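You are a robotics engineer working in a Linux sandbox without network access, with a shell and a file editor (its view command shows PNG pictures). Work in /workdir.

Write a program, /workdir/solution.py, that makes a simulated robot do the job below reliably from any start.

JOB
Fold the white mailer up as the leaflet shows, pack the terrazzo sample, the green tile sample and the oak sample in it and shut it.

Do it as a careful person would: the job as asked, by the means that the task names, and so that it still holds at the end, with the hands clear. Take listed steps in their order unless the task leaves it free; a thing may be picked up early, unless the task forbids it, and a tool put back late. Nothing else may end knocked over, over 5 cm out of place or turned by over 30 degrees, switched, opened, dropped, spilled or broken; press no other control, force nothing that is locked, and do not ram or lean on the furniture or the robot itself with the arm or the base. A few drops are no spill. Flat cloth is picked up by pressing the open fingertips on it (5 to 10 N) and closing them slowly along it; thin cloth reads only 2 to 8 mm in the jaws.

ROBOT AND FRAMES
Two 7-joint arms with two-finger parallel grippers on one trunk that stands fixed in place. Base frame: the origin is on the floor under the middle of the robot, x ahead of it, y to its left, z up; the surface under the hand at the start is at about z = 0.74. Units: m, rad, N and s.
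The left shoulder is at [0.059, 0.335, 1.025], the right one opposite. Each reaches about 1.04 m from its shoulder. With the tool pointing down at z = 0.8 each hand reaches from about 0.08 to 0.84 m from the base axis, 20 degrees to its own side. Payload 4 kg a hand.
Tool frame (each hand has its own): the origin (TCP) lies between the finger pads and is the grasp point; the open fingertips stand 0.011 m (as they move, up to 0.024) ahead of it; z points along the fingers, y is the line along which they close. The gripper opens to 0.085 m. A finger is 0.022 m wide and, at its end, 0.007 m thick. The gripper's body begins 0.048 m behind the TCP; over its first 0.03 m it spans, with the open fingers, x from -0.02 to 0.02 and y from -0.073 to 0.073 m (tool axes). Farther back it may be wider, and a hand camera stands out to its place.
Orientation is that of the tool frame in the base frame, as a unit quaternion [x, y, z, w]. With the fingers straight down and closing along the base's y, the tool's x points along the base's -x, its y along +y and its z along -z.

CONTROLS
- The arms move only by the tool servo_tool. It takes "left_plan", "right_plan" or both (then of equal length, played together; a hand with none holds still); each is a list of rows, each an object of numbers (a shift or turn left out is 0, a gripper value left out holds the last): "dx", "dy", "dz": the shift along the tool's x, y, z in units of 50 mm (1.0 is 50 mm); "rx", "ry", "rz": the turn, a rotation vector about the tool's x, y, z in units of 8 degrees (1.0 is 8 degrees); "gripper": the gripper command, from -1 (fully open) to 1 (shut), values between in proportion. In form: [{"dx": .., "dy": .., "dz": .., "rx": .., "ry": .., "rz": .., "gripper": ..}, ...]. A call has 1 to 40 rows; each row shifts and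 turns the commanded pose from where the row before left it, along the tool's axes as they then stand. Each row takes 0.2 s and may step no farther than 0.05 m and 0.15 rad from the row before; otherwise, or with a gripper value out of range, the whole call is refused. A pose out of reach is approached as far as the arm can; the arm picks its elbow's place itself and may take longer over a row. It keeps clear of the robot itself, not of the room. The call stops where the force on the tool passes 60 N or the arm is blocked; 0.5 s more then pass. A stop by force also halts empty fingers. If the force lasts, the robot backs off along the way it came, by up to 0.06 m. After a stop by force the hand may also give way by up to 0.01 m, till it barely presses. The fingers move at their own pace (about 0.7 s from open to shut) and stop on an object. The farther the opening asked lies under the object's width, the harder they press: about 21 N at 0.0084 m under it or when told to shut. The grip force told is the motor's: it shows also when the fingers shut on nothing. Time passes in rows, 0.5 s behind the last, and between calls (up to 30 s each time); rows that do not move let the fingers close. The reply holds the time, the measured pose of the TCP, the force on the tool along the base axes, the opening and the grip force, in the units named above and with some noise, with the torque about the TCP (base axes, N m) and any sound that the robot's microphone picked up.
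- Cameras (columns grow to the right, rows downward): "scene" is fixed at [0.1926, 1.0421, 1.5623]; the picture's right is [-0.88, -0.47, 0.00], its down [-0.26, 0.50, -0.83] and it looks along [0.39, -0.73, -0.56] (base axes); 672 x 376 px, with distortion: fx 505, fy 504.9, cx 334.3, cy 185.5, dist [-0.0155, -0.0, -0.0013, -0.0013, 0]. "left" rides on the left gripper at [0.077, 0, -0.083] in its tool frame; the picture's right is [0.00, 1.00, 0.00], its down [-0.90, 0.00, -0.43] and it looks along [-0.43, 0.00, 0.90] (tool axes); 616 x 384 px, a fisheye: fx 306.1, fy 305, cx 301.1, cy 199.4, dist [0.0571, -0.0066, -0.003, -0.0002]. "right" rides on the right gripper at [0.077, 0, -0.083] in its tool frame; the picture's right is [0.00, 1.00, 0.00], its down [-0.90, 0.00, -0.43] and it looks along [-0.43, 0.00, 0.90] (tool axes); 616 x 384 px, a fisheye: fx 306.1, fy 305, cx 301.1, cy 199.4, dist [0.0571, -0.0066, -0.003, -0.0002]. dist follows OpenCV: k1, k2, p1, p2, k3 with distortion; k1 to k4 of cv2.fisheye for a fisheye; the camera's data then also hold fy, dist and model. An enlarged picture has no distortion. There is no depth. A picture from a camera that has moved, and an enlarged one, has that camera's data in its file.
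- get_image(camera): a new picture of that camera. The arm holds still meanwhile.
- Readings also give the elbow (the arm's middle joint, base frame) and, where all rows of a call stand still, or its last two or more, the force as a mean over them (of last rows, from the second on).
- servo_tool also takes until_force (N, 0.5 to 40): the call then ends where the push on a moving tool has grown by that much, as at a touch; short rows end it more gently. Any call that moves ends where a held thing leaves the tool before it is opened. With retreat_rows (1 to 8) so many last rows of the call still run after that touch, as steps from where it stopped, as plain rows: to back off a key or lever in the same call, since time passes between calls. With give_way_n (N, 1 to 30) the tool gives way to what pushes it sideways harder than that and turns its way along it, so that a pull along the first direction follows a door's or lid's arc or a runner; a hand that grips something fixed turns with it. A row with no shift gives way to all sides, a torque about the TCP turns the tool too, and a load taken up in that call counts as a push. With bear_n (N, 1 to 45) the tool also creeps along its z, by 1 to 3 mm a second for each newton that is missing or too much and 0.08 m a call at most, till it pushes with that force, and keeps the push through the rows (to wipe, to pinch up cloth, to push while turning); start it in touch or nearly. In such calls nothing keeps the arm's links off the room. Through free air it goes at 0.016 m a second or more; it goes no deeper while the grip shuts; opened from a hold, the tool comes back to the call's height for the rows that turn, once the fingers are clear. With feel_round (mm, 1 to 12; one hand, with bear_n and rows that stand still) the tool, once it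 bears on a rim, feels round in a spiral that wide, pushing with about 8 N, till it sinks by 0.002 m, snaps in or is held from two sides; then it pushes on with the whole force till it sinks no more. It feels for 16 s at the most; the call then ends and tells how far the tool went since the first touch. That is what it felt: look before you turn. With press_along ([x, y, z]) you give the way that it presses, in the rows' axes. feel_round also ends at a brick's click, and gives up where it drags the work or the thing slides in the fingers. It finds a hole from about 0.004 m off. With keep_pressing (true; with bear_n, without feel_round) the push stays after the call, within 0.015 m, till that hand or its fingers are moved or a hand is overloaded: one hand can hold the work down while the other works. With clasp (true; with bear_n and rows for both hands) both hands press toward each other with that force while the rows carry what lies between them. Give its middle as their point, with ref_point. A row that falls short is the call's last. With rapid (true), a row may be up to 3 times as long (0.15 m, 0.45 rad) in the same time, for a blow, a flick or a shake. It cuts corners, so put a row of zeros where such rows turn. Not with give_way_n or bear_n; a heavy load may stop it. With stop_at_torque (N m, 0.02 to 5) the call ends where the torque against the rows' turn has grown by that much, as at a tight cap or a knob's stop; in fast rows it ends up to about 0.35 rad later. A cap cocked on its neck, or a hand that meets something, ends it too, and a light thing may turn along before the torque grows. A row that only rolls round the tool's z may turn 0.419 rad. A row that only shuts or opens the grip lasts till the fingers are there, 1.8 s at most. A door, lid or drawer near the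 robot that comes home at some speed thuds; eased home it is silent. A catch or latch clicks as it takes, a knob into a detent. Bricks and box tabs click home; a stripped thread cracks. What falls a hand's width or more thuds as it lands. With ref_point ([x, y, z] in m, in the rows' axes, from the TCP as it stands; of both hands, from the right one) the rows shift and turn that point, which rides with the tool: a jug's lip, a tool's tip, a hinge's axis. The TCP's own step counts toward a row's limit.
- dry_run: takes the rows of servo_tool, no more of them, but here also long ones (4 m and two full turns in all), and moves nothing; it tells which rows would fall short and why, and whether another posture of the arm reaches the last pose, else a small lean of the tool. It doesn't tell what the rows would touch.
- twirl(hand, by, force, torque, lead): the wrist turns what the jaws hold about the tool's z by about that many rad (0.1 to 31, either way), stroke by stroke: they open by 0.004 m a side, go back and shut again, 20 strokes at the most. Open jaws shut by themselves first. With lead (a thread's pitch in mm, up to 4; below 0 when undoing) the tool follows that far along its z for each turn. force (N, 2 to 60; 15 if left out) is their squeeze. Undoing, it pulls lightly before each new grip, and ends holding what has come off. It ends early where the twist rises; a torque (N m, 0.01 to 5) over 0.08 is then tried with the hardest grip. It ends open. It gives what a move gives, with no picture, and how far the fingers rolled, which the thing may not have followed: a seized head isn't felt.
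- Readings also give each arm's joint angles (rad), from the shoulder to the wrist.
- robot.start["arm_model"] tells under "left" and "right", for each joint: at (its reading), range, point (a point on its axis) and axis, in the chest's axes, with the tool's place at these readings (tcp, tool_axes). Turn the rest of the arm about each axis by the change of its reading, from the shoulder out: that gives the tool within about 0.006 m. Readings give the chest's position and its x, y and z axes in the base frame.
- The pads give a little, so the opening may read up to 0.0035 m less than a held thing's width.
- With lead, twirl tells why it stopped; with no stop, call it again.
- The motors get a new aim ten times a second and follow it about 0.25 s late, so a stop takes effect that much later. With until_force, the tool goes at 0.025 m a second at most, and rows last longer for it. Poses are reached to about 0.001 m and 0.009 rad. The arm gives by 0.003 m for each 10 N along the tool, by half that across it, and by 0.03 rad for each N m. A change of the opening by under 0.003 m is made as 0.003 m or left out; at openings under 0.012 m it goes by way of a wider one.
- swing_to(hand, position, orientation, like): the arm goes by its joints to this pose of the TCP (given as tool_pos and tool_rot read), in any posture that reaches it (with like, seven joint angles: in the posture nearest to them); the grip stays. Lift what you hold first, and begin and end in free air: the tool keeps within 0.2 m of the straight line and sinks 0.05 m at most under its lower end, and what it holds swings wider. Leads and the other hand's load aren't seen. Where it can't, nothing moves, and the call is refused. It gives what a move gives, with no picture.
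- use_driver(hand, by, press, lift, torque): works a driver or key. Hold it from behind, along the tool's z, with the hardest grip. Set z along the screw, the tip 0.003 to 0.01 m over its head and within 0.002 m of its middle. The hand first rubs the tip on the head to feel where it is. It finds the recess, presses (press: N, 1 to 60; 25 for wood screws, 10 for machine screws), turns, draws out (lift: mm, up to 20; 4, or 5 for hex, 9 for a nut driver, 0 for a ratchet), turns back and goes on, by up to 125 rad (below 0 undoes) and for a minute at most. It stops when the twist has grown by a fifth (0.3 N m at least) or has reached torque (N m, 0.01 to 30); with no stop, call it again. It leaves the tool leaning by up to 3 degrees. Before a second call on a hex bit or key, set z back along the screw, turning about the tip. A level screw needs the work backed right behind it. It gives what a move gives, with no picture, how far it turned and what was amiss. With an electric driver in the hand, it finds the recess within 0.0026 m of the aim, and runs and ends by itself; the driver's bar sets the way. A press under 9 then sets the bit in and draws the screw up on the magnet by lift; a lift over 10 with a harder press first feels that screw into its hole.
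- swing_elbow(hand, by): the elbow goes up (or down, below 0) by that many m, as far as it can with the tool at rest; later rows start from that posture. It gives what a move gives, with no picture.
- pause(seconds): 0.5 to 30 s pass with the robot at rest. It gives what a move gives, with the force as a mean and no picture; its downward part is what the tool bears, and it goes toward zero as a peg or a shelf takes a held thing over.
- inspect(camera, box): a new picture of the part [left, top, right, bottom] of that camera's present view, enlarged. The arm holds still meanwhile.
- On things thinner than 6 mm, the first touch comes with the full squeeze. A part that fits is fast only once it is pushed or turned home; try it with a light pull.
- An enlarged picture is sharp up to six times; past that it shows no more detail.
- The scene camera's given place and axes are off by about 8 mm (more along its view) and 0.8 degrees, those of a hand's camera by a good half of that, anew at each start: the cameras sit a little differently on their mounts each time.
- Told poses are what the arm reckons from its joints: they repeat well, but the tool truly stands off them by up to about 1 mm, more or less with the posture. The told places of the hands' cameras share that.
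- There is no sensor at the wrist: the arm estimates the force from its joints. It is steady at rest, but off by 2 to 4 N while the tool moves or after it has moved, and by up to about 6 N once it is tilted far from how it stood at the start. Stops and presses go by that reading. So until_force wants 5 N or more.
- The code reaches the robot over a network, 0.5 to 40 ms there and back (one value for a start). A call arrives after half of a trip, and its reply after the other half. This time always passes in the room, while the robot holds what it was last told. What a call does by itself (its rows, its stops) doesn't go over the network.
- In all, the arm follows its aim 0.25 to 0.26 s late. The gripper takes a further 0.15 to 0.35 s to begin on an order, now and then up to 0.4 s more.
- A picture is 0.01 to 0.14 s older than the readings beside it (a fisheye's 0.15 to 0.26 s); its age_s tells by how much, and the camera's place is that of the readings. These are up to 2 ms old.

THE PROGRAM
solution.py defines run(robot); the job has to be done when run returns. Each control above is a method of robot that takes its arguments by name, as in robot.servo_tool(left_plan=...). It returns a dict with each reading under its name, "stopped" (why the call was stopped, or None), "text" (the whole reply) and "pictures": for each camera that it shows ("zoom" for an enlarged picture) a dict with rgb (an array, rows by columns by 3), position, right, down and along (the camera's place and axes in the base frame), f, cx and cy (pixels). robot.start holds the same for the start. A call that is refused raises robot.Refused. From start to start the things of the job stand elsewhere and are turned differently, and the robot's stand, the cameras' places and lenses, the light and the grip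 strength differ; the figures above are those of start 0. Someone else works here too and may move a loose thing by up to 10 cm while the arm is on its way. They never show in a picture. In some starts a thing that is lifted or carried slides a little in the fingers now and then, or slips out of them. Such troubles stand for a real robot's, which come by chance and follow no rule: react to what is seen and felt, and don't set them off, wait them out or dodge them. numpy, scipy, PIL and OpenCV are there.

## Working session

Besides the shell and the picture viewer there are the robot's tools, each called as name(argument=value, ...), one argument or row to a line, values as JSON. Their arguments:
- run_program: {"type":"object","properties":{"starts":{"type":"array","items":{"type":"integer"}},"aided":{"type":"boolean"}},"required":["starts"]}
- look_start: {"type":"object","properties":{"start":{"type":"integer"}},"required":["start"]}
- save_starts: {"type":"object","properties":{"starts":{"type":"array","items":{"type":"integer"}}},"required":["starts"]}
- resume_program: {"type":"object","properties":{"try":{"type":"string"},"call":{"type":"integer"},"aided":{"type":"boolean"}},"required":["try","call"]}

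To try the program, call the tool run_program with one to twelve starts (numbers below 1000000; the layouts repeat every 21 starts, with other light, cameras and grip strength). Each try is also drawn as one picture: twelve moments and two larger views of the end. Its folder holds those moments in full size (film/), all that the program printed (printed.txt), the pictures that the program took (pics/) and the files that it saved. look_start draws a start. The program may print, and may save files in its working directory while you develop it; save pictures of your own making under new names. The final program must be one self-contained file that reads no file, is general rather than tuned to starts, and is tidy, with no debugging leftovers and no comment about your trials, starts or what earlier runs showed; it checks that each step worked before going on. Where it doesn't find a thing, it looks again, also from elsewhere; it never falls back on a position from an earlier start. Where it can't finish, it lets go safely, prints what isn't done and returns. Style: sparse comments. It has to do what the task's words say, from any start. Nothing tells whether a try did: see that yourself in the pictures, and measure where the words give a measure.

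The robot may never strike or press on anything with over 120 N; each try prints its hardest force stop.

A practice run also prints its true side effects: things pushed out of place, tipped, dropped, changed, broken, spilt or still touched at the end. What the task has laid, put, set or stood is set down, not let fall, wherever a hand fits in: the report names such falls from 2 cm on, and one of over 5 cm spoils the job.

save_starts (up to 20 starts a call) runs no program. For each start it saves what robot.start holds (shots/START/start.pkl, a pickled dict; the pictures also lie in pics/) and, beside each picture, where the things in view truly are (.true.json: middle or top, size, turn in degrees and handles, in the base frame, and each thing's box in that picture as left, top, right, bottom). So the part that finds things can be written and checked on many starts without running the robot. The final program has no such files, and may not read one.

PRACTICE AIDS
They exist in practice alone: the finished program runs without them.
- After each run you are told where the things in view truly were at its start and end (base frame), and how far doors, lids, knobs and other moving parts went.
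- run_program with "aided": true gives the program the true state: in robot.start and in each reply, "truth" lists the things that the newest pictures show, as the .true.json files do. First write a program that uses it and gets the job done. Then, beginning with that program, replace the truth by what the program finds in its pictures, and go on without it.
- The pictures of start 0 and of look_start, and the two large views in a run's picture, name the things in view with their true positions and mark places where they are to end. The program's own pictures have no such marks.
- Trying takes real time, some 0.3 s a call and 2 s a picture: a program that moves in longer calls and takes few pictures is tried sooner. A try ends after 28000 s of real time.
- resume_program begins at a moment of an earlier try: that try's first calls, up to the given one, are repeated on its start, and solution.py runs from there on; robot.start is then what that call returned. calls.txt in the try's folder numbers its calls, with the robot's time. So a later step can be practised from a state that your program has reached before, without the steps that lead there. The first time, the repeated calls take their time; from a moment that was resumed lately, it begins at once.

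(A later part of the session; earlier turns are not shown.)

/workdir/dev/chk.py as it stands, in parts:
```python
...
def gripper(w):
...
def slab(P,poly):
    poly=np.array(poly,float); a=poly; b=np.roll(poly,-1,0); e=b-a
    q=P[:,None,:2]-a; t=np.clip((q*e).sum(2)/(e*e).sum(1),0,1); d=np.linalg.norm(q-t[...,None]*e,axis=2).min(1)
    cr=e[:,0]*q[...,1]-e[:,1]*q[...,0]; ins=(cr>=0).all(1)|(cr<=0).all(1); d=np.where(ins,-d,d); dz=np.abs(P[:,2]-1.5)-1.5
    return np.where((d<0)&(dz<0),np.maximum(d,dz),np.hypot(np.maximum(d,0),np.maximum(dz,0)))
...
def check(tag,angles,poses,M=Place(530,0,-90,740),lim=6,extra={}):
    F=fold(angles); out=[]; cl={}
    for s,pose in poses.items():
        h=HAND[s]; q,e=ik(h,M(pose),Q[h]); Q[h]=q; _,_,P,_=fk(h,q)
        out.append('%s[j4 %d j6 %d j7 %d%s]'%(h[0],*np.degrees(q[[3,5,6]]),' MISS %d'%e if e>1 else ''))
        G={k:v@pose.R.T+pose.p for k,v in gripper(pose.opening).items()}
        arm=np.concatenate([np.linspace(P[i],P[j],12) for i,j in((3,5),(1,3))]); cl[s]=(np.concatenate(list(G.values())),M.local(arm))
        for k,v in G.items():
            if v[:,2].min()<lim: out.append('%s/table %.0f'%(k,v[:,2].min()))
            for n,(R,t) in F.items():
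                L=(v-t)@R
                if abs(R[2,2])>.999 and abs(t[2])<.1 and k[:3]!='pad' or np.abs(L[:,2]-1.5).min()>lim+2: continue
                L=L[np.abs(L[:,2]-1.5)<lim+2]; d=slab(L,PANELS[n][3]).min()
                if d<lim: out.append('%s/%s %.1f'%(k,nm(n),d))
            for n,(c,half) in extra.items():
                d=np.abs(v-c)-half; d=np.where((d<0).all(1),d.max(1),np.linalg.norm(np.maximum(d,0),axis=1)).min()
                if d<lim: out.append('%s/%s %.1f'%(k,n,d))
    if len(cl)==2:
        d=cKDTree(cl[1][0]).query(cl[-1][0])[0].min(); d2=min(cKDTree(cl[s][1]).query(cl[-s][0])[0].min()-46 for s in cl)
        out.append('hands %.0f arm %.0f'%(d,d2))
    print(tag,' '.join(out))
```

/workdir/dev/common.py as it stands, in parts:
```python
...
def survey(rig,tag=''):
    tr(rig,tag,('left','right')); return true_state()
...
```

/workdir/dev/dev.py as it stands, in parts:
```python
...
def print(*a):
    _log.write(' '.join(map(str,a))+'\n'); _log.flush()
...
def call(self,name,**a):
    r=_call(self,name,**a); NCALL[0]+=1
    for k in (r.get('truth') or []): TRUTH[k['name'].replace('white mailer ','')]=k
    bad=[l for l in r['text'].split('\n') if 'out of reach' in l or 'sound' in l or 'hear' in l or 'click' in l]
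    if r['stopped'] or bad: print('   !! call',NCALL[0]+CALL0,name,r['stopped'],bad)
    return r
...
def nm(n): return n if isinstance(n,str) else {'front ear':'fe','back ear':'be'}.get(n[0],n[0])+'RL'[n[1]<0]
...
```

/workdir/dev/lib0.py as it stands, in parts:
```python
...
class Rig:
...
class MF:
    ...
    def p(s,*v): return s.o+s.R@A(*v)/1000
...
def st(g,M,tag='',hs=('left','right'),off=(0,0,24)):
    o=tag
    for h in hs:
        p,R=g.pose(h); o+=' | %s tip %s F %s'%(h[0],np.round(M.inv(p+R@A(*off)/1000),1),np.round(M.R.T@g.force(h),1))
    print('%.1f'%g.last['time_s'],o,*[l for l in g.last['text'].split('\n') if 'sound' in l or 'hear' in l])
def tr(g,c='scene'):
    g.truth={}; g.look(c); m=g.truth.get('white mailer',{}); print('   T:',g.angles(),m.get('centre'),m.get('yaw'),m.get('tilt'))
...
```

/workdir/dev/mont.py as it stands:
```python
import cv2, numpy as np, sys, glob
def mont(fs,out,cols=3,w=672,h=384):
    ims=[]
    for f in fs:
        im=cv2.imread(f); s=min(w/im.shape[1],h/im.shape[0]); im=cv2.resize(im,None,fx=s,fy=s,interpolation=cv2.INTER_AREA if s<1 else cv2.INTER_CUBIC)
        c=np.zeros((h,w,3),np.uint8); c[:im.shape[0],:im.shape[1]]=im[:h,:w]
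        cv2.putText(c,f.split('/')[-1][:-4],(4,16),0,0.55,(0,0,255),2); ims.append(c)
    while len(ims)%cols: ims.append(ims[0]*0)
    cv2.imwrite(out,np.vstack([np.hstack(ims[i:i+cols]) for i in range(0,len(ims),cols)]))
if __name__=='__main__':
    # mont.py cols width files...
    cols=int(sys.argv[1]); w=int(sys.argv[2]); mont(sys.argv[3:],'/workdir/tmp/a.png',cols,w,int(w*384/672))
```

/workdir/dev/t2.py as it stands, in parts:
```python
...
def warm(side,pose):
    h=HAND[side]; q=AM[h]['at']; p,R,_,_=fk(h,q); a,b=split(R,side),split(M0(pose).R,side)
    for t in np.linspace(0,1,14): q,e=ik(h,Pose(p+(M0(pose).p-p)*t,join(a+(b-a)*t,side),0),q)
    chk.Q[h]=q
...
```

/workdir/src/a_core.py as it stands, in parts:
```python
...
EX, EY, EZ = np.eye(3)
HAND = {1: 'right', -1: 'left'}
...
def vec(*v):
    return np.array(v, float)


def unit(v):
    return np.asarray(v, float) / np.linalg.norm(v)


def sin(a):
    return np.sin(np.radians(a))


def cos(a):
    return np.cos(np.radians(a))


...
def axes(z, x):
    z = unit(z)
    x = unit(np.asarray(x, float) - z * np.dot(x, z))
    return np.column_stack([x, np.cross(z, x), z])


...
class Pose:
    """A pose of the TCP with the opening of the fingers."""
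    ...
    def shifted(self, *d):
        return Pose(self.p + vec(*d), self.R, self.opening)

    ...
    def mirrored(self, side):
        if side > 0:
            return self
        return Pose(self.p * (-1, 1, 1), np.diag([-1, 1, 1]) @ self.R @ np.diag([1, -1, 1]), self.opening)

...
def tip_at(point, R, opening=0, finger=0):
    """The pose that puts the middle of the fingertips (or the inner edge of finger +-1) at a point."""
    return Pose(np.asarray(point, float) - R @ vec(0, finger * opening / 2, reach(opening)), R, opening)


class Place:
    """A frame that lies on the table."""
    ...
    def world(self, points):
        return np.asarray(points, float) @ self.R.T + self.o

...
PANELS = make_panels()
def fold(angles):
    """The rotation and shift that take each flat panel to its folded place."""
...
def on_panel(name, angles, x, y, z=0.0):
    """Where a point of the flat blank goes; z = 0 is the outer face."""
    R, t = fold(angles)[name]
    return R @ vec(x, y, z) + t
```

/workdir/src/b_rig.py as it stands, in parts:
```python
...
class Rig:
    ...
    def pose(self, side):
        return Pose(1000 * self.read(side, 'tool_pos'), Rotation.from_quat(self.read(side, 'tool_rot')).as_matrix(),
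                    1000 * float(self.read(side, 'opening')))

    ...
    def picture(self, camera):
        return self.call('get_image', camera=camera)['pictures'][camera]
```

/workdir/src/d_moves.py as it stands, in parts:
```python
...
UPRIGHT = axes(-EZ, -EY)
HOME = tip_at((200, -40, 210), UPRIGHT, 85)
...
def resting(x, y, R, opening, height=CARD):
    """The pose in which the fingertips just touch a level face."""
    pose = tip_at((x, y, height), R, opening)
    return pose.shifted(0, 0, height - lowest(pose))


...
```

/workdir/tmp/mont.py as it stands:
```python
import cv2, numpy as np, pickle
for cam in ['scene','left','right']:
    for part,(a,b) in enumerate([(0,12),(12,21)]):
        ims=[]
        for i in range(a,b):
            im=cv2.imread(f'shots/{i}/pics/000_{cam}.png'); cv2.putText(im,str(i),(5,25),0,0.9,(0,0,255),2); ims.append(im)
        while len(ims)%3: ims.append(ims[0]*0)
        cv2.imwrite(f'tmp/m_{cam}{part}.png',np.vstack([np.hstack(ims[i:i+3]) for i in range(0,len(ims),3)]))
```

```bash
cd /workdir; dev/l 's/ \[0.5.*//'; dev/p 2 640 -3 -1
```

```text
#212  T: back=82 front=85 beL=86 feL=89 beR=90 feR=90 innerR=109 wingR=1 outerR=90 topR=69
#215 316s F5 | r [88.6 -4.3 73.7] o0 F[-1.  -1.3  4.6] j67 [ 67 112]
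n about the tool's z of: [6.283, -1.222] / chest position: [-0.0003, 0.0, 1.0249] / chest axes: [[1.0, 0.0, 0.0001], [0.0, 1.0, 0.0], [-0.0001, 0.0, 1.0]] ['stopped', 'text', 'time_s', 'chest position
#217  T: back=82 front=86 lid=5 beR=90 feR=90 innerR=109 wingR=1 outerR=90 topR=70
#218 317s F10 | r [88.5 -4.3 73.5] o0 F[-1.2 -0.2  7.9] j67 [ 67 112]
n about the tool's z of: [6.283, -1.222] / chest position: [-0.0003, 0.0, 1.0249] / chest axes: [[1.0, 0.0, 0.0001], [0.0, 1.0, 0.0], [-0.0001, 0.0, 1.0]] ['stopped', 'text', 'time_s', 'chest position
#220  T: back=82 front=86 lid=5 beR=90 feR=90 innerR=109 wingR=1 outerR=90 topR=70
#221 318s F18 | r [88.4 -4.3 73.2] o0 F[-0.6 -1.3 17.2] j67 [ 67 112]
n about the tool's z of: [6.283, -1.222] / chest position: [-0.0005, 0.0, 1.0249] / chest axes: [[1.0, 0.0, 0.0003], [0.0, 1.0, 0.0], [-0.0003, 0.0, 1.0]] ['stopped', 'text', 'time_s', 'chest position
#223  T: back=82 front=86 lid=5 beR=90 feR=90 innerR=108 wingR=1 outerR=90 topR=70
#224 319s F26 | r [88.4 -4.3 73.2] o0 F[-0.2 -0.8 24.3] j67 [ 66 112]
n about the tool's z of: [6.283, -1.222] / chest position: [-0.0006, 0.0, 1.0249] / chest axes: [[1.0, 0.0, 0.0004], [0.0, 1.0, 0.0], [-0.0004, 0.0, 1.0]] ['stopped', 'text', 'time_s', 'chest position
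#226  T: back=82 front=86 lid=5 beR=90 feR=90 innerR=108 wingR=1 outerR=90 topR=70
#227 320s F35 | r [88.3 -4.1 73. ] o0 F[ 0.3 -0.3 32.9] j67 [ 66 112]
e tool's z of: [6.283, -1.222] / chest position: [-0.0007, 0.0001, 1.0249] / chest axes: [[1.0, 0.0, 0.0005], [0.0, 1.0, -0.0001], [-0.0005, 0.0001, 1.0]] ['stopped', 'text', 'time_s', 'chest position
#229  T: back=82 front=86 lid=5 beR=90 feR=90 innerR=108 wingR=1 outerR=90 topR=71
#233 off T: back=82 front=86 lid=5 beR=90 feR=90 innerR=108 wingR=1 outerR=90 topR=70
#236  T: back=83 front=85 beL=86 feL=89 feR=90 innerR=108 wingR=1 outerR=90 topR=70
```

View /workdir/tmp/a.png

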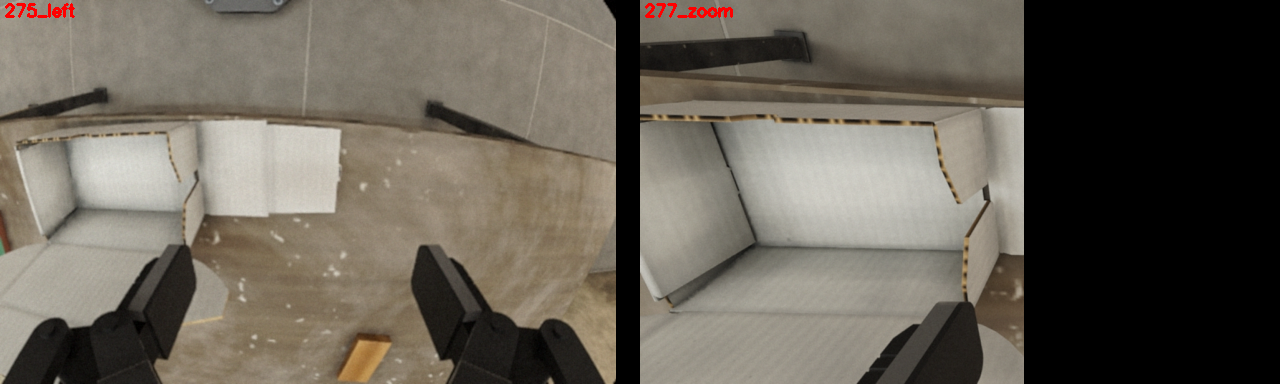

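```bash
cd /workdir; grep -n "def project" -A22 dev/lib0.py; cat > dev/x8.py <<'E'
def proj(pic,P):
    d=np.asarray(P)/1000-pic['position']; c=vec(d@pic['right'],d@pic['down'],d@pic['along']); r=np.hypot(c[0],c[1]); t=np.arctan2(r,c[2]); t*=1+.057*t*t
    return vec(pic['cx'],pic['cy'])+pic['f']*t*c[:2]/r
def zoom(rig,s,P,w=50):
    u,v=proj(rig.picture(HAND[s]),P); rig.call('inspect',camera=HAND[s],box=[int(u-w),int(v-w*.62),int(u+w),int(v+w*.62)])
def run(robot):
    rig=Rig(robot); M,_=survey(rig); s=1
    def go(*P,**k): rig.go(s,*[M(p.mirrored(s)) for p in P],**k)
    V=tip_at((45,-12,100),axes(-EZ,(-1,-.0,0)),85)
    def look():
        go(V.shifted(0,-30,60),V); zoom(rig,1,M.world((86,0,3))); go(V.shifted(0,-30,60))
    look(); go(HOME)
    rig.go(-1,M(V.shifted(0,-30,60).mirrored(-1)),M(V.mirrored(-1))); zoom(rig,-1,M.world((-86,0,3))); rig.go(-1,M(V.shifted(0,-30,60).mirrored(-1)),M(HOME.mirrored(-1)))
    P=lambda z,w: tip_at((90,-3,z),UPRIGHT,w); cam=('scene','right')
    go(P(120,40),P(34,40)); go(P(34,15)); go(P(34,0),P(34,0),P(34,0),P(34,0),P(34,0),P(34,0)); st(rig,M,'shut',(s,)); tr(rig,'',cam)
    for z in (28,22,16,10):
        go(P(z,0),pace=3); st(rig,M,'z%d'%z,(s,)); tr(rig,'',cam)
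    go(P(28,0),pace=4); go(P(28,30)); tr(rig,'open',cam); go(P(120,40)); look(); go(HOME); survey(rig)
E
dev/b x8.py 210
```

```text
55:def project(pic,P):
56-    d=np.atleast_2d(P)-pic['position']; x=d@pic['right']; y=d@pic['down']; z=d@pic['along']
57-    x=x/z; y=y/z; k=pic.get('dist'); 
58-    if pic.get('model')=='fisheye':
59-        r=np.maximum(np.hypot(x,y),1e-9); t=np.arctan(r); s=t*(1+k[0]*t**2+k[1]*t**4+k[2]*t**6+k[3]*t**8)/r; x,y=x*s,y*s
60-    elif pic.get('model')=='radial':
61-        r2=x*x+y*y; s=1+k[0]*r2+k[1]*r2*r2; x,y=x*s+2*k[2]*x*y+k[3]*(r2+2*x*x),y*s+k[2]*(r2+2*y*y)+2*k[3]*x*y
62-    return np.column_stack([pic['cx']+pic['f']*x,pic['cy']+pic.get('fy',pic['f'])*y])
63-
64-GEO={'mailer':(0,0),'back wall':(0,86),'front wall':(0,-86),'left outer wall':(-128,0),'right outer wall':(128,0)}
65-PIV={'back wall':(0,51.6),'front wall':(0,-51.6),'left outer wall':(-93.3,0),'right outer wall':(93.3,0)}
66-class MF:
67-    def __init__(s,x,y,a,z=.74): s.o=A(x,y,z); s.R=rot([0,0,1],np.degrees(a))
68-    def p(s,*v): return s.o+s.R@A(*v)/1000
69-    def inv(s,p): return s.R.T@(p-s.o)*1000
70-    def tip(s,v,z,x,g=None,off=(0,0,24)):
71-        R=s.R@frame(z,x); return (s.p(*v)-R@A(*off)/1000,R,g)
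72-def swing(g,h,wp,like=None):
73-    k={} if like is None else {'like':list(map(float,like))}
74-    r=g.note(g.r.swing_to(hand=h,position=list(map(float,wp[0])),orientation=list(map(float,Rot.from_matrix(wp[1]).as_quat())),**k)); g.cmd[h]=g.pose(h); return r
75-_log=open('log.txt','w') if __name__!='lib0' else __import__('sys').stdout
76-def print(*a):
77-    _log.write(' '.join(map(str,a))+'\n'); _log.flush()
```

resume_program(
  try="runs/024_start8",
  call=210,
  aided=true,
)

```text
start 8: the program ran to its end; ended at 349 s after 40 calls; force stops 0; side effects: none; picture: runs/026_start8/film.png
truly, at the start (base frame, m): white mailer middle [0.545, 0.001, 0.741], turned -82.0 degrees; terrazzo sample middle [0.824, -0.17, 0.748], turned 51.0 degrees; white mailer inside top [0.549, 0.001, 0.743], turned -82.0 degrees; green tile sample middle [0.622, -0.301, 0.748], turned 170.0 degrees; oak sample middle [0.793, 0.312, 0.748], turned 171.0 degrees; white mailer right inner wall middle [0.575, -0.2, 0.741], turned to -0.0 degrees (shut 90.0, open 0.0); white mailer right wall top middle [0.569, -0.163, 0.741], turned to -0.0 degrees (shut 90.0, open 0.0); white mailer right front ear middle [0.478, -0.123, 0.741], turned to -0.0 degrees (shut 90.0, open 0.0); white mailer right outer wall middle [0.564, -0.126, 0.741], turned to -0.0 degrees (shut 90.0, open 0.0); white mailer left front ear middle [0.445, 0.1, 0.741], turned to -0.0 degrees (shut 90.0, open 0.0); white mailer left inner wall middle [0.516, 0.201, 0.741], turned to -0.0 degrees (shut 90.0, open 0.0); white mailer left wall top middle [0.521, 0.165, 0.741], turned to -0.0 degrees (shut 90.0, open 0.0); white mailer left outer wall middle [0.526, 0.127, 0.741],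 turned to -0.0 degrees (shut 90.0, open 0.0); white mailer right back ear middle [0.645, -0.098, 0.741], turned to 0.0 degrees (shut 90.0, open 0.0); white mailer front wall middle [0.46, -0.012, 0.741], turned to -0.0 degrees (shut 90.0, open 0.0); white mailer left back ear middle [0.612, 0.124, 0.741], turned to 0.0 degrees (shut 90.0, open 0.0)
truly, at the end (base frame, m): white mailer middle [0.506, -0.005, 0.741], turned -84.0 degrees; terrazzo sample middle [0.824, -0.17, 0.748], turned 51.0 degrees; white mailer inside top [0.51, -0.004, 0.743], turned -84.0 degrees; green tile sample middle [0.622, -0.301, 0.748], turned 170.0 degrees; oak sample middle [0.793, 0.312, 0.748], turned 171.0 degrees; white mailer left lid wing middle [0.547, 0.107, 0.86], turned to 0.0 degrees (shut 90.0, open 0.0); white mailer right lid wing middle [0.567, -0.106, 0.86], turned to 1.4 degrees (shut 90.0, open 0.0); white mailer right wall top middle [0.514, -0.094, 0.811], turned to 82.4 degrees (shut 90.0, open 0.0); white mailer right front ear middle [0.485, -0.097, 0.775], turned to 89.4 degrees (shut 90.0, open 0.0); white mailer left front ear middle [0.467, 0.082, 0.775], turned to 89.2 degrees (shut 90.0, open 0.0); white mailer right outer wall middle [0.515, -0.098, 0.776], turned to 89.6 degrees (shut 90.0, open 0.0); white mailer right inner wall middle [0.514, -0.091, 0.778], turned to 96.9 degrees (shut 90.0, open 0.0); white mailer left inner wall middle [0.486, 0.197, 0.742], turned to 0.3 degrees (shut 90.0, open 0.0); white mailer tuck flap middle [0.555, 0.0, 0.941], turned to -0.0 degrees (shut 90.0, open 0.0); white mailer left wall top middle [0.49, 0.161, 0.742], turned to -0.3 degrees (shut 90.0, open 0.0); white mailer left back ear middle [0.527,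 0.089, 0.775], turned to 86.4 degrees (shut 90.0, open 0.0)
truly, parts that move: white mailer right inner wall turns from 90 (shut) to 0 (open) degrees: -0 at the start, -0 to 110.4 on the way, 96.9 at the end; white mailer right wall top turns from 90 (shut) to 0 (open) degrees: -0 at the start, -0 to 83.5 on the way, 82.4 at the end; white mailer right front ear turns from 90 (shut) to 0 (open) degrees: -0 at the start, -0 to 89.9 on the way, 89.4 at the end; white mailer right outer wall turns from 90 (shut) to 0 (open) degrees: -0 at the start, -0 to 90.3 on the way, 89.6 at the end; white mailer left front ear turns from 90 (shut) to 0 (open) degrees: -0 at the start, -0 to 89.2 on the way, 89.2 at the end; white mailer left inner wall turns from 90 (shut) to 0 (open) degrees: -0 at the start, -0 to 0.3 on the way, 0.3 at the end; white mailer left wall top turns from 90 (shut) to 0 (open) degrees: -0 at the start, -0.3 to -0 on the way, -0.3 at the end; white mailer left outer wall turns from 90 (shut) to 0 (open) degrees: -0 at the start, -0 to -0 on the way, 0 at the end
```

```bash
cd /workdir; dev/l 's/ \[0.5.*//'; R=$(ls -d runs/* | tail -1); python3 dev/mont.py 2 640 $R/pics/*zoom.png
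```

```text
#212  T: back=82 front=85 beL=86 feL=89 beR=90 feR=90 innerR=109 wingR=1 outerR=90 topR=69
#224 332s shut | r [91.1 -4.1 34.8] o9 F[-0.2 -0.8 -0.8] j67 [ 63 111]
#226  T: back=82 front=86 lid=5 beR=90 feR=90 innerR=110 wingR=1 outerR=90 topR=70
#227 333s z28 | r [90.8 -3.8 34.7] o9 F[ 2.1 -1.7 10.4] j67 [ 63 111]
#229  T: back=82 front=86 lid=5 beR=90 feR=90 innerR=110 wingR=1 outerR=90 topR=70
#230 334s z22 | r [90.7 -3.9 34.8] o9 F[ 4.4 -4.6 22. ] j67 [ 63 110]
#232  T: back=82 front=86 lid=5 beR=90 feR=90 innerR=110 wingR=1 outerR=90 topR=70
#233 335s z16 | r [90.7 -3.6 33.7] o10 F[ 6.2 -7.  31.3] j67 [ 63 110]
#235  T: back=82 front=86 feL=89 lid=5 beR=90 feR=90 innerR=102 wingR=1 outerR=90 topR=78
   !! call 236 servo_tool None ['heard: click']
#236 336s z10 | r [90.5 -3.  29.3] o10 F[ 5.6 -6.6 33.7] j67 [ 62 110]
#238  T: back=82 front=87 feL=89 lid=5 beR=90 feR=90 innerR=100 wingR=1 outerR=90 topR=81
#242 open T: back=88 front=88 feL=89 lid=5 beR=89 feR=89 innerR=97 wingR=1 outerR=90 topR=82
#250  T: back=86 front=89 beL=86 feL=89 feR=89 innerR=97 wingR=1 outerR=90 topR=82
```

View /workdir/tmp/a.png

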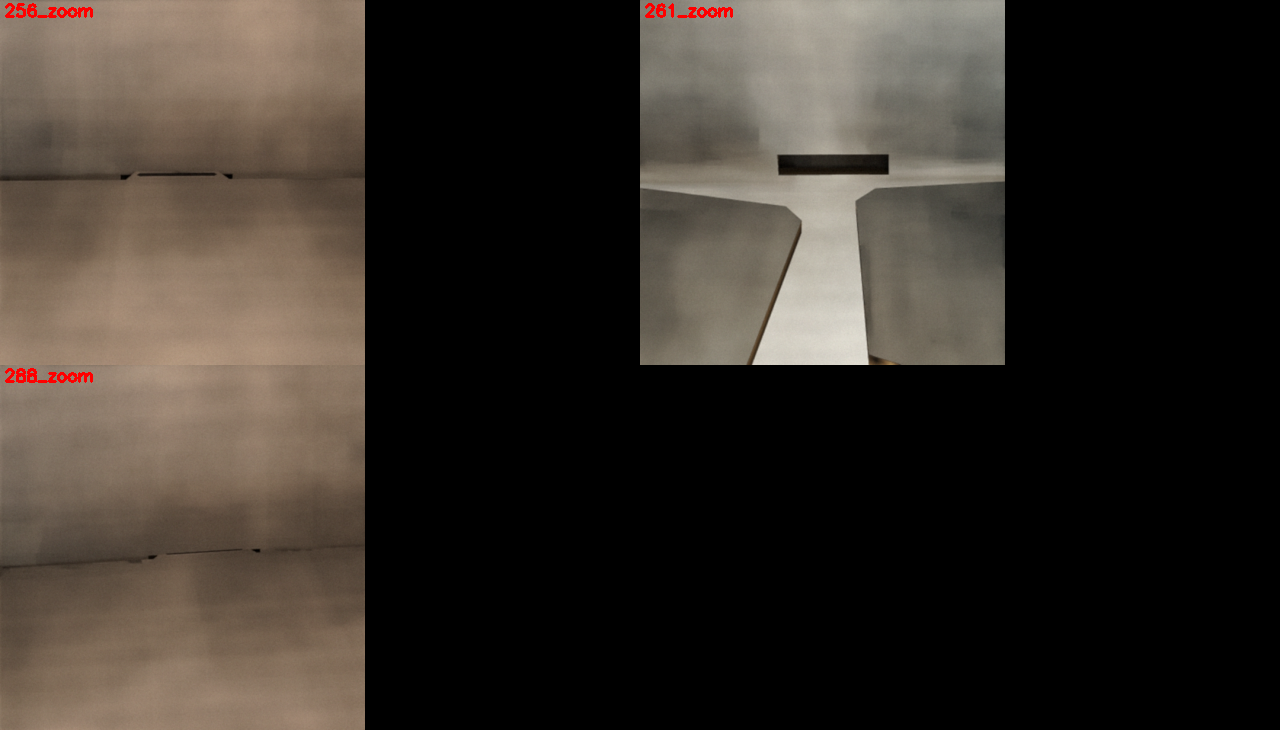

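```bash
cd /workdir
cat > dev/t3.py <<'E'
from t2 import *
base={'front':87,'back':86}
for s in (1,-1):
    base.update({('front ear',s):90,('back ear',s):90,('outer',s):90,('top',s):83,('inner',s):97})
def clear(a,pose):
    F=fold(a); G=np.concatenate(list(gripper(pose.opening).values()))@pose.R.T+pose.p; out={}
    for n in ('front','back','lid','tuck',('top',1),('top',-1)):
        R,t=F[n]; L=(G-t)@R; L=L[np.abs(L[:,2]-1.5)<12]
        out[nm(n)]=round(float(slab(L,PANELS[n][3]).min()),1) if len(L) else 12
    return out
for lid in (5,-5,-15,-25):
  for lean in (0,5,10):
    best=None
    for y in range(-10,4,2):
      for z in range(16,50,2):
        P=tip_at((0,y,z),axes((0,sin(lean),-cos(lean)),EX),57)
        c=clear({**base,'lid':lid},P)
        if min(c.values())>=1:
            if best is None or z<best[0]: best=(z,y,c)
            break
    print(lid,lean,best)
E
cd dev; python3 t3.py
```

```text
5 0 None
5 5 (34, -8, {'front': 1.0, 'back': 19.0, 'lid': 1.1, 'tuck': 21.8, 'topR': 68.4, 'topL': 68.4})
5 10 (38, -4, {'front': 1.3, 'back': 12, 'lid': 6.9, 'tuck': 15.9, 'topR': 68.4, 'topL': 68.4})
-5 0 (28, -6, {'front': 1.1, 'back': 6.1, 'lid': 1.0, 'tuck': 33.3, 'topR': 68.4, 'topL': 68.4})
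-5 5 (32, -2, {'front': 1.3, 'back': 14.4, 'lid': 5.3, 'tuck': 28.2, 'topR': 68.4, 'topL': 68.4})
-5 10 (38, -4, {'front': 1.3, 'back': 12, 'lid': 12, 'tuck': 12, 'topR': 68.4, 'topL': 68.4})
-15 0 (28, -6, {'front': 1.1, 'back': 6.1, 'lid': 4.4, 'tuck': 53.7, 'topR': 68.4, 'topL': 68.4})
-15 5 (32, -2, {'front': 1.3, 'back': 14.4, 'lid': 7.7, 'tuck': 79.6, 'topR': 68.4, 'topL': 68.4})
-15 10 (38, -4, {'front': 1.3, 'back': 12, 'lid': 12, 'tuck': 12, 'topR': 68.4, 'topL': 68.4})
-25 0 (28, -6, {'front': 1.1, 'back': 6.1, 'lid': 5.0, 'tuck': 83.1, 'topR': 68.4, 'topL': 68.4})
-25 5 (32, -2, {'front': 1.3, 'back': 14.4, 'lid': 9.7, 'tuck': 89.6, 'topR': 68.4, 'topL': 68.4})
-25 10 (38, -4, {'front': 1.3, 'back': 12, 'lid': 25.2, 'tuck': 123.2, 'topR': 68.4, 'topL': 68.4})
```

```bash
cd /workdir
cat > dev/t4.py <<'E'
from t2 import *
import t2
M=Place(470,0,-90,740); t2.M0=M
base={'front':87,'back':83}
for s in (1,-1):
    base.update({('front ear',s):90,('back ear',s):90,('outer',s):90,('top',s):83,('inner',s):97})
def carried(pose,name,a):
    R,t=fold(a)[name]; return Pose(R@pose.p+t,R@pose.R,pose.opening)
EXT={'stack':(vec(0,0,27),vec(55,26,24))}
print('wings')
for cam in (1,-1):
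  for ph,o in ((0,40),(0,3),(45,3),(80,3),(100,3),(60,30)):
    a={**base,'lid':-10,('wing',1):ph,('wing',-1):ph}
    P=carried(tip_at((126,178,1.5),axes((-.1,-1,0),(cam,0,0)),o),('wing',1),a)
    if ph==0 and o==40: warm(1,P); warm(-1,P.mirrored(-1))
    check('cam%d ph%d'%(cam,ph),a,{1:P,-1:P.mirrored(-1)},M,extra=EXT)
print('tuck')
H=resting(92,-20,axes((-.35,0,-1),(0,-1,0)),0,72).mirrored(-1); warm(-1,H)
for be in (0,20):
  for la,ta in ((-20,0),(-25,45),(-35,90),(-40,115),(-40,130)):
    a={**base,'lid':la,'tuck':ta,('wing',1):57,('wing',-1):57}
    P=carried(tip_at((15,220.1+30,1.5),axes((-sin(be),-cos(be),0),(1,0,0)),3),'tuck',a)
    if ta==0: warm(1,P)
    check('be%d ta%d'%(be,ta),a,{1:P,-1:H},M,extra=EXT)
print('sticks')
R=axes((-.5,0,-1),(1,0,0))
for la,ph in ((-20,57),(-20,100),(20,100),(45,100),(58,100)):
    a={**base,'lid':la,'tuck':75,('wing',1):ph,('wing',-1):ph}
    P=Pose(on_panel(('wing',1),a,82+35,120.3+68)-R@vec(-11,0,24),R,0)
    if ph==57: warm(1,P); warm(-1,P.mirrored(-1))
    check('la%d ph%d'%(la,ph),a,{1:P,-1:P.mirrored(-1)},M,extra=EXT)
print('V')
for la,ta in ((45,75),(45,118),(60,112),(68,108)):
    a={**base,'back':88,'lid':la,'tuck':ta,('wing',1):90,('wing',-1):90}
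    p,q=on_panel('lid',a,0,220.1-36),on_panel('tuck',a,0,220.1+36); y=unit(p-q)
    P=tip_at((p+q)/2,axes(np.cross(EX,y)*np.sign(-np.cross(EX,y)[2]),EX),np.linalg.norm(p-q))
    if ta==75: warm(1,P)
    check('la%d ta%d o%d z%s'%(la,ta,P.opening,P.R[:,2]),a,{1:P},M,extra=EXT)
E
cd dev; python3 t4.py
```

```text
wings
cam1 ph0 r[j4 62 j6 84 j7 -125] l[j4 62 j6 82 j7 -119] hands 160 arm 225
cam1 ph0 r[j4 62 j6 84 j7 -125] pad+1/wingR 0.0 pad-1/wingR -0.0 l[j4 62 j6 82 j7 -119] pad+1/wingL -0.0 pad-1/wingL 0.0 hands 160 arm 225
cam1 ph45 r[j4 72 j6 74 j7 -165] pad+1/wingR 0.0 pad-1/wingR -0.0 l[j4 73 j6 74 j7 -164] pad+1/wingL -0.0 pad-1/wingL 0.0 hands 137 arm 181
cam1 ph80 r[j4 75 j6 83 j7 -170] pad+1/wingR -0.0 pad-1/wingR -0.0 l[j4 75 j6 83 j7 -169] pad+1/wingL -0.0 pad-1/wingL -0.0 hands 53 arm 99
cam1 ph100 r[j4 72 j6 107 j7 -175] pad+1/wingR -0.0 pad-1/wingR -0.0 l[j4 72 j6 107 j7 -175] pad+1/wingL -0.0 pad-1/wingL -0.0 hands 16 arm 42
cam1 ph60 r[j4 74 j6 74 j7 -166] l[j4 75 j6 74 j7 -165] hands 92 arm 149
cam-1 ph0 r[j4 62 j6 84 j7 54] l[j4 62 j6 82 j7 60] hands 75 arm 211
cam-1 ph0 r[j4 62 j6 84 j7 54] pad+1/wingR -0.0 pad-1/wingR 0.0 l[j4 62 j6 82 j7 60] pad+1/wingL 0.0 pad-1/wingL -0.0 hands 76 arm 211
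cam-1 ph45 r[j4 72 j6 77 j7 5] pad+1/wingR -0.0 pad-1/wingR 0.0 l[j4 72 j6 75 j7 11] pad+1/wingL 0.0 pad-1/wingL -0.0 hands 71 arm 172
cam-1 ph80 r[j4 72 j6 77 j7 -34] pad+1/wingR -0.0 pad-1/wingR -0.0 l[j4 73 j6 75 j7 -28] pad+1/wingL -0.0 pad-1/wingL -0.0 hands 53 arm 99
cam-1 ph100 r[j4 69 j6 80 j7 -57] pad+1/wingR -0.0 pad-1/wingR -0.0 l[j4 70 j6 78 j7 -50] pad+1/wingL -0.0 pad-1/wingL -0.0 hands 16 arm 45
cam-1 ph60 r[j4 73 j6 79 j7 -18] l[j4 73 j6 76 j7 -11] hands 65 arm 149
tuckTraceback (most recent call last):
  File "/workdir/dev/t4.py", line 24, in <module>
    check('be%d ta%d'%(be,ta),a,{1:P,-1:H},M,extra=EXT)
    ~~~~~^^^^^^^^^^^^^^^^^^^^^^^^^^^^^^^^^^^^^^^^^^^^^^
  File "/workdir/dev/chk.py", line 63, in check
    L=L[np.abs(L[:,2]-1.5)<lim+2]; d=slab(L,PANELS[n][3]).min()
                                     ~~~~~~~~~~~~~~~~~~~~~~~~^^
    return umr_minimum(a, axis, None, out, keepdims, initial, where)
ValueError: zero-size array to reduction operation minimum which has no identity
```

```bash
cd /workdir/dev; sed -i 's/L=L\[np.abs(L\[:,2\]-1.5)<lim+2\]; d=slab(L,PANELS\[n\]\[3\]).min()/L=L[np.abs(L[:,2]-1.5)<lim+2]; d=slab(L,PANELS[n][3]).min()/; s/np.abs(L\[:,2\]-1.5).min()>lim+2/np.abs(L[:,2]-1.5).min()>=lim+2/' chk.py; python3 t4.py | sed -n '/tuck$/,$p'
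```

```text
tuck
be0 ta0 r[j4 2 j6 117 j7 -91 MISS 304] pad+1/tuck -0.0 pad-1/tuck -0.0 l[j4 110 j6 30 j7 146] pad+1/outerL 2.1 pad+1/topL 1.1 pad+1/innerL 4.6 pad-1/outerL 3.2 pad-1/topL 1.5 pad-1/innerL 3.5 hands 138 arm 20
be0 ta45 r[j4 73 j6 73 j7 -157] pad+1/tuck -0.0 pad-1/tuck -0.0 l[j4 110 j6 30 j7 146] pad+1/outerL 2.1 pad+1/topL 1.1 pad+1/innerL 4.6 pad-1/outerL 3.2 pad-1/topL 1.5 pad-1/innerL 3.5 hands 99 arm 138
be0 ta90 r[j4 110 j6 117 j7 -175 MISS 92] pad+1/tuck -0.0 pad-1/tuck -0.0 l[j4 110 j6 30 j7 146] pad+1/outerL 2.1 pad+1/topL 1.1 pad+1/innerL 4.6 pad-1/outerL 3.2 pad-1/topL 1.5 pad-1/innerL 3.5 hands 53 arm 132
be0 ta115 r[j4 121 j6 117 j7 -175 MISS 149] pad+1/tuck -0.0 pad-1/tuck 0.0 l[j4 110 j6 30 j7 146] pad+1/outerL 2.1 pad+1/topL 1.1 pad+1/innerL 4.6 pad-1/outerL 3.2 pad-1/topL 1.5 pad-1/innerL 3.5 hands 20 arm 129
be0 ta130 r[j4 125 j6 117 j7 -175 MISS 235] pad+1/tuck -0.0 pad-1/tuck 0.0 l[j4 110 j6 30 j7 146] pad+1/outerL 2.1 pad+1/topL 1.1 pad+1/innerL 4.6 pad-1/outerL 3.2 pad-1/topL 1.5 pad-1/innerL 3.5 hands 21 arm 172
be20 ta0 r[j4 19 j6 108 j7 -125] pad+1/tuck 0.0 knk+1/tuck 2.2 pad-1/tuck -0.0 knk-1/tuck 2.2 l[j4 110 j6 30 j7 146] pad+1/outerL 2.1 pad+1/topL 1.1 pad+1/innerL 4.6 pad-1/outerL 3.2 pad-1/topL 1.5 pad-1/innerL 3.5 hands 140 arm 237
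be20 ta45 r[j4 87 j6 41 j7 -130] pad+1/tuck -0.0 knk+1/tuck 2.2 pad-1/tuck -0.0 knk-1/tuck 2.2 l[j4 110 j6 30 j7 146] pad+1/outerL 2.1 pad+1/topL 1.1 pad+1/innerL 4.6 pad-1/outerL 3.2 pad-1/topL 1.5 pad-1/innerL 3.5 hands 119 arm 187
be20 ta90 r[j4 123 j6 -34 j7 -63] pad+1/tuck -0.0 knk+1/tuck 2.2 pad-1/tuck -0.0 knk-1/tuck 2.2 l[j4 110 j6 30 j7 146] pad+1/outerL 2.1 pad+1/topL 1.1 pad+1/innerL 4.6 pad-1/outerL 3.2 pad-1/topL 1.5 pad-1/innerL 3.5 hands 81 arm 194
be20 ta115 r[j4 133 j6 -82 j7 -66] pad+1/tuck -0.0 knk+1/tuck 2.2 pad-1/tuck -0.0 knk-1/tuck 2.2 l[j4 110 j6 30 j7 146] pad+1/outerL 2.1 pad+1/topL 1.1 pad+1/innerL 4.6 pad-1/outerL 3.2 pad-1/topL 1.5 pad-1/innerL 3.5 hands 61 arm 202
be20 ta130 r[j4 133 j6 -108 j7 -70] pad+1/tuck -0.0 knk+1/tuck 2.2 pad-1/tuck -0.0 knk-1/tuck 2.2 l[j4 110 j6 30 j7 146] pad+1/outerL 2.1 pad+1/topL 1.1 pad+1/innerL 4.6 pad-1/outerL 3.2 pad-1/topL 1.5 pad-1/innerL 3.5 hands 61 arm 210
sticks
la-20 ph57 r[j4 93 j6 45 j7 -103] pad+1/wingR -1.4 bk+1/wingR -1.4 pad-1/wingR 0.0 l[j4 94 j6 46 j7 -93] pad+1/wingL 0.0 pad-1/wingL -1.4 bk-1/wingL -1.4 hands 205 arm 365
la-20 ph100 r[j4 93 j6 44 j7 -106] pad+1/wingR 0.0 pad-1/wingR -1.0 bk-1/wingR 4.3 l[j4 94 j6 45 j7 -96] pad+1/wingL -1.0 bk+1/wingL 4.3 pad-1/wingL 0.0 hands 155 arm 320
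la20 ph100 r[j4 104 j6 36 j7 -106] pad+1/wingR 0.0 pad-1/wingR -1.1 bk-1/wingR 3.6 l[j4 104 j6 37 j7 -95] pad+1/wingL -1.1 bk+1/wingL 3.6 pad-1/wingL 0.0 hands 155 arm 320
la45 ph100 r[j4 109 j6 30 j7 -105] pad+1/wingR 0.0 pad-1/wingR -0.9 bk-1/wingR 3.7 l[j4 110 j6 31 j7 -94] pad+1/wingL -0.9 bk+1/wingL 3.7 pad-1/wingL 0.0 hands 155 arm 320
la58 ph100 r[j4 111 j6 27 j7 -105] pad+1/wingR 0.0 pad+1/outerR 5.6 pad+1/topR 4.9 pad-1/wingR -0.7 pad-1/outerR 5.6 pad-1/topR 4.9 bk-1/wingR 4.0 l[j4 111 j6 28 j7 -93] pad+1/wingL -0.7 pad+1/outerL 5.6 pad+1/topL 4.9 bk+1/wingL 4.0 pad-1/wingL 0.0 pad-1/outerL 5.6 pad-1/topL 4.9 hands 155 arm 320
V
la45 ta75 o58 z[ 0.  -0.2 -1. ] r[j4 76 j6 72 j7 -147] pad+1/tuck 0.0 pad-1/lid 0.0
la45 ta118 o39 z[-0.   0.2 -1. ] r[j4 96 j6 49 j7 -164] pad+1/tuck 0.2 pad-1/lid 0.2
la60 ta112 o42 z[-0.   0.4 -0.9] r[j4 109 j6 26 j7 -165] pad+1/tuck 0.1 pad-1/lid 0.1
la68 ta108 o44 z[-0.   0.5 -0.9] r[j4 115 j6 16 j7 -164] pad+1/front 5.7 pad+1/tuck 0.1 bk+1/front 4.2 pad-1/lid 0.1
```

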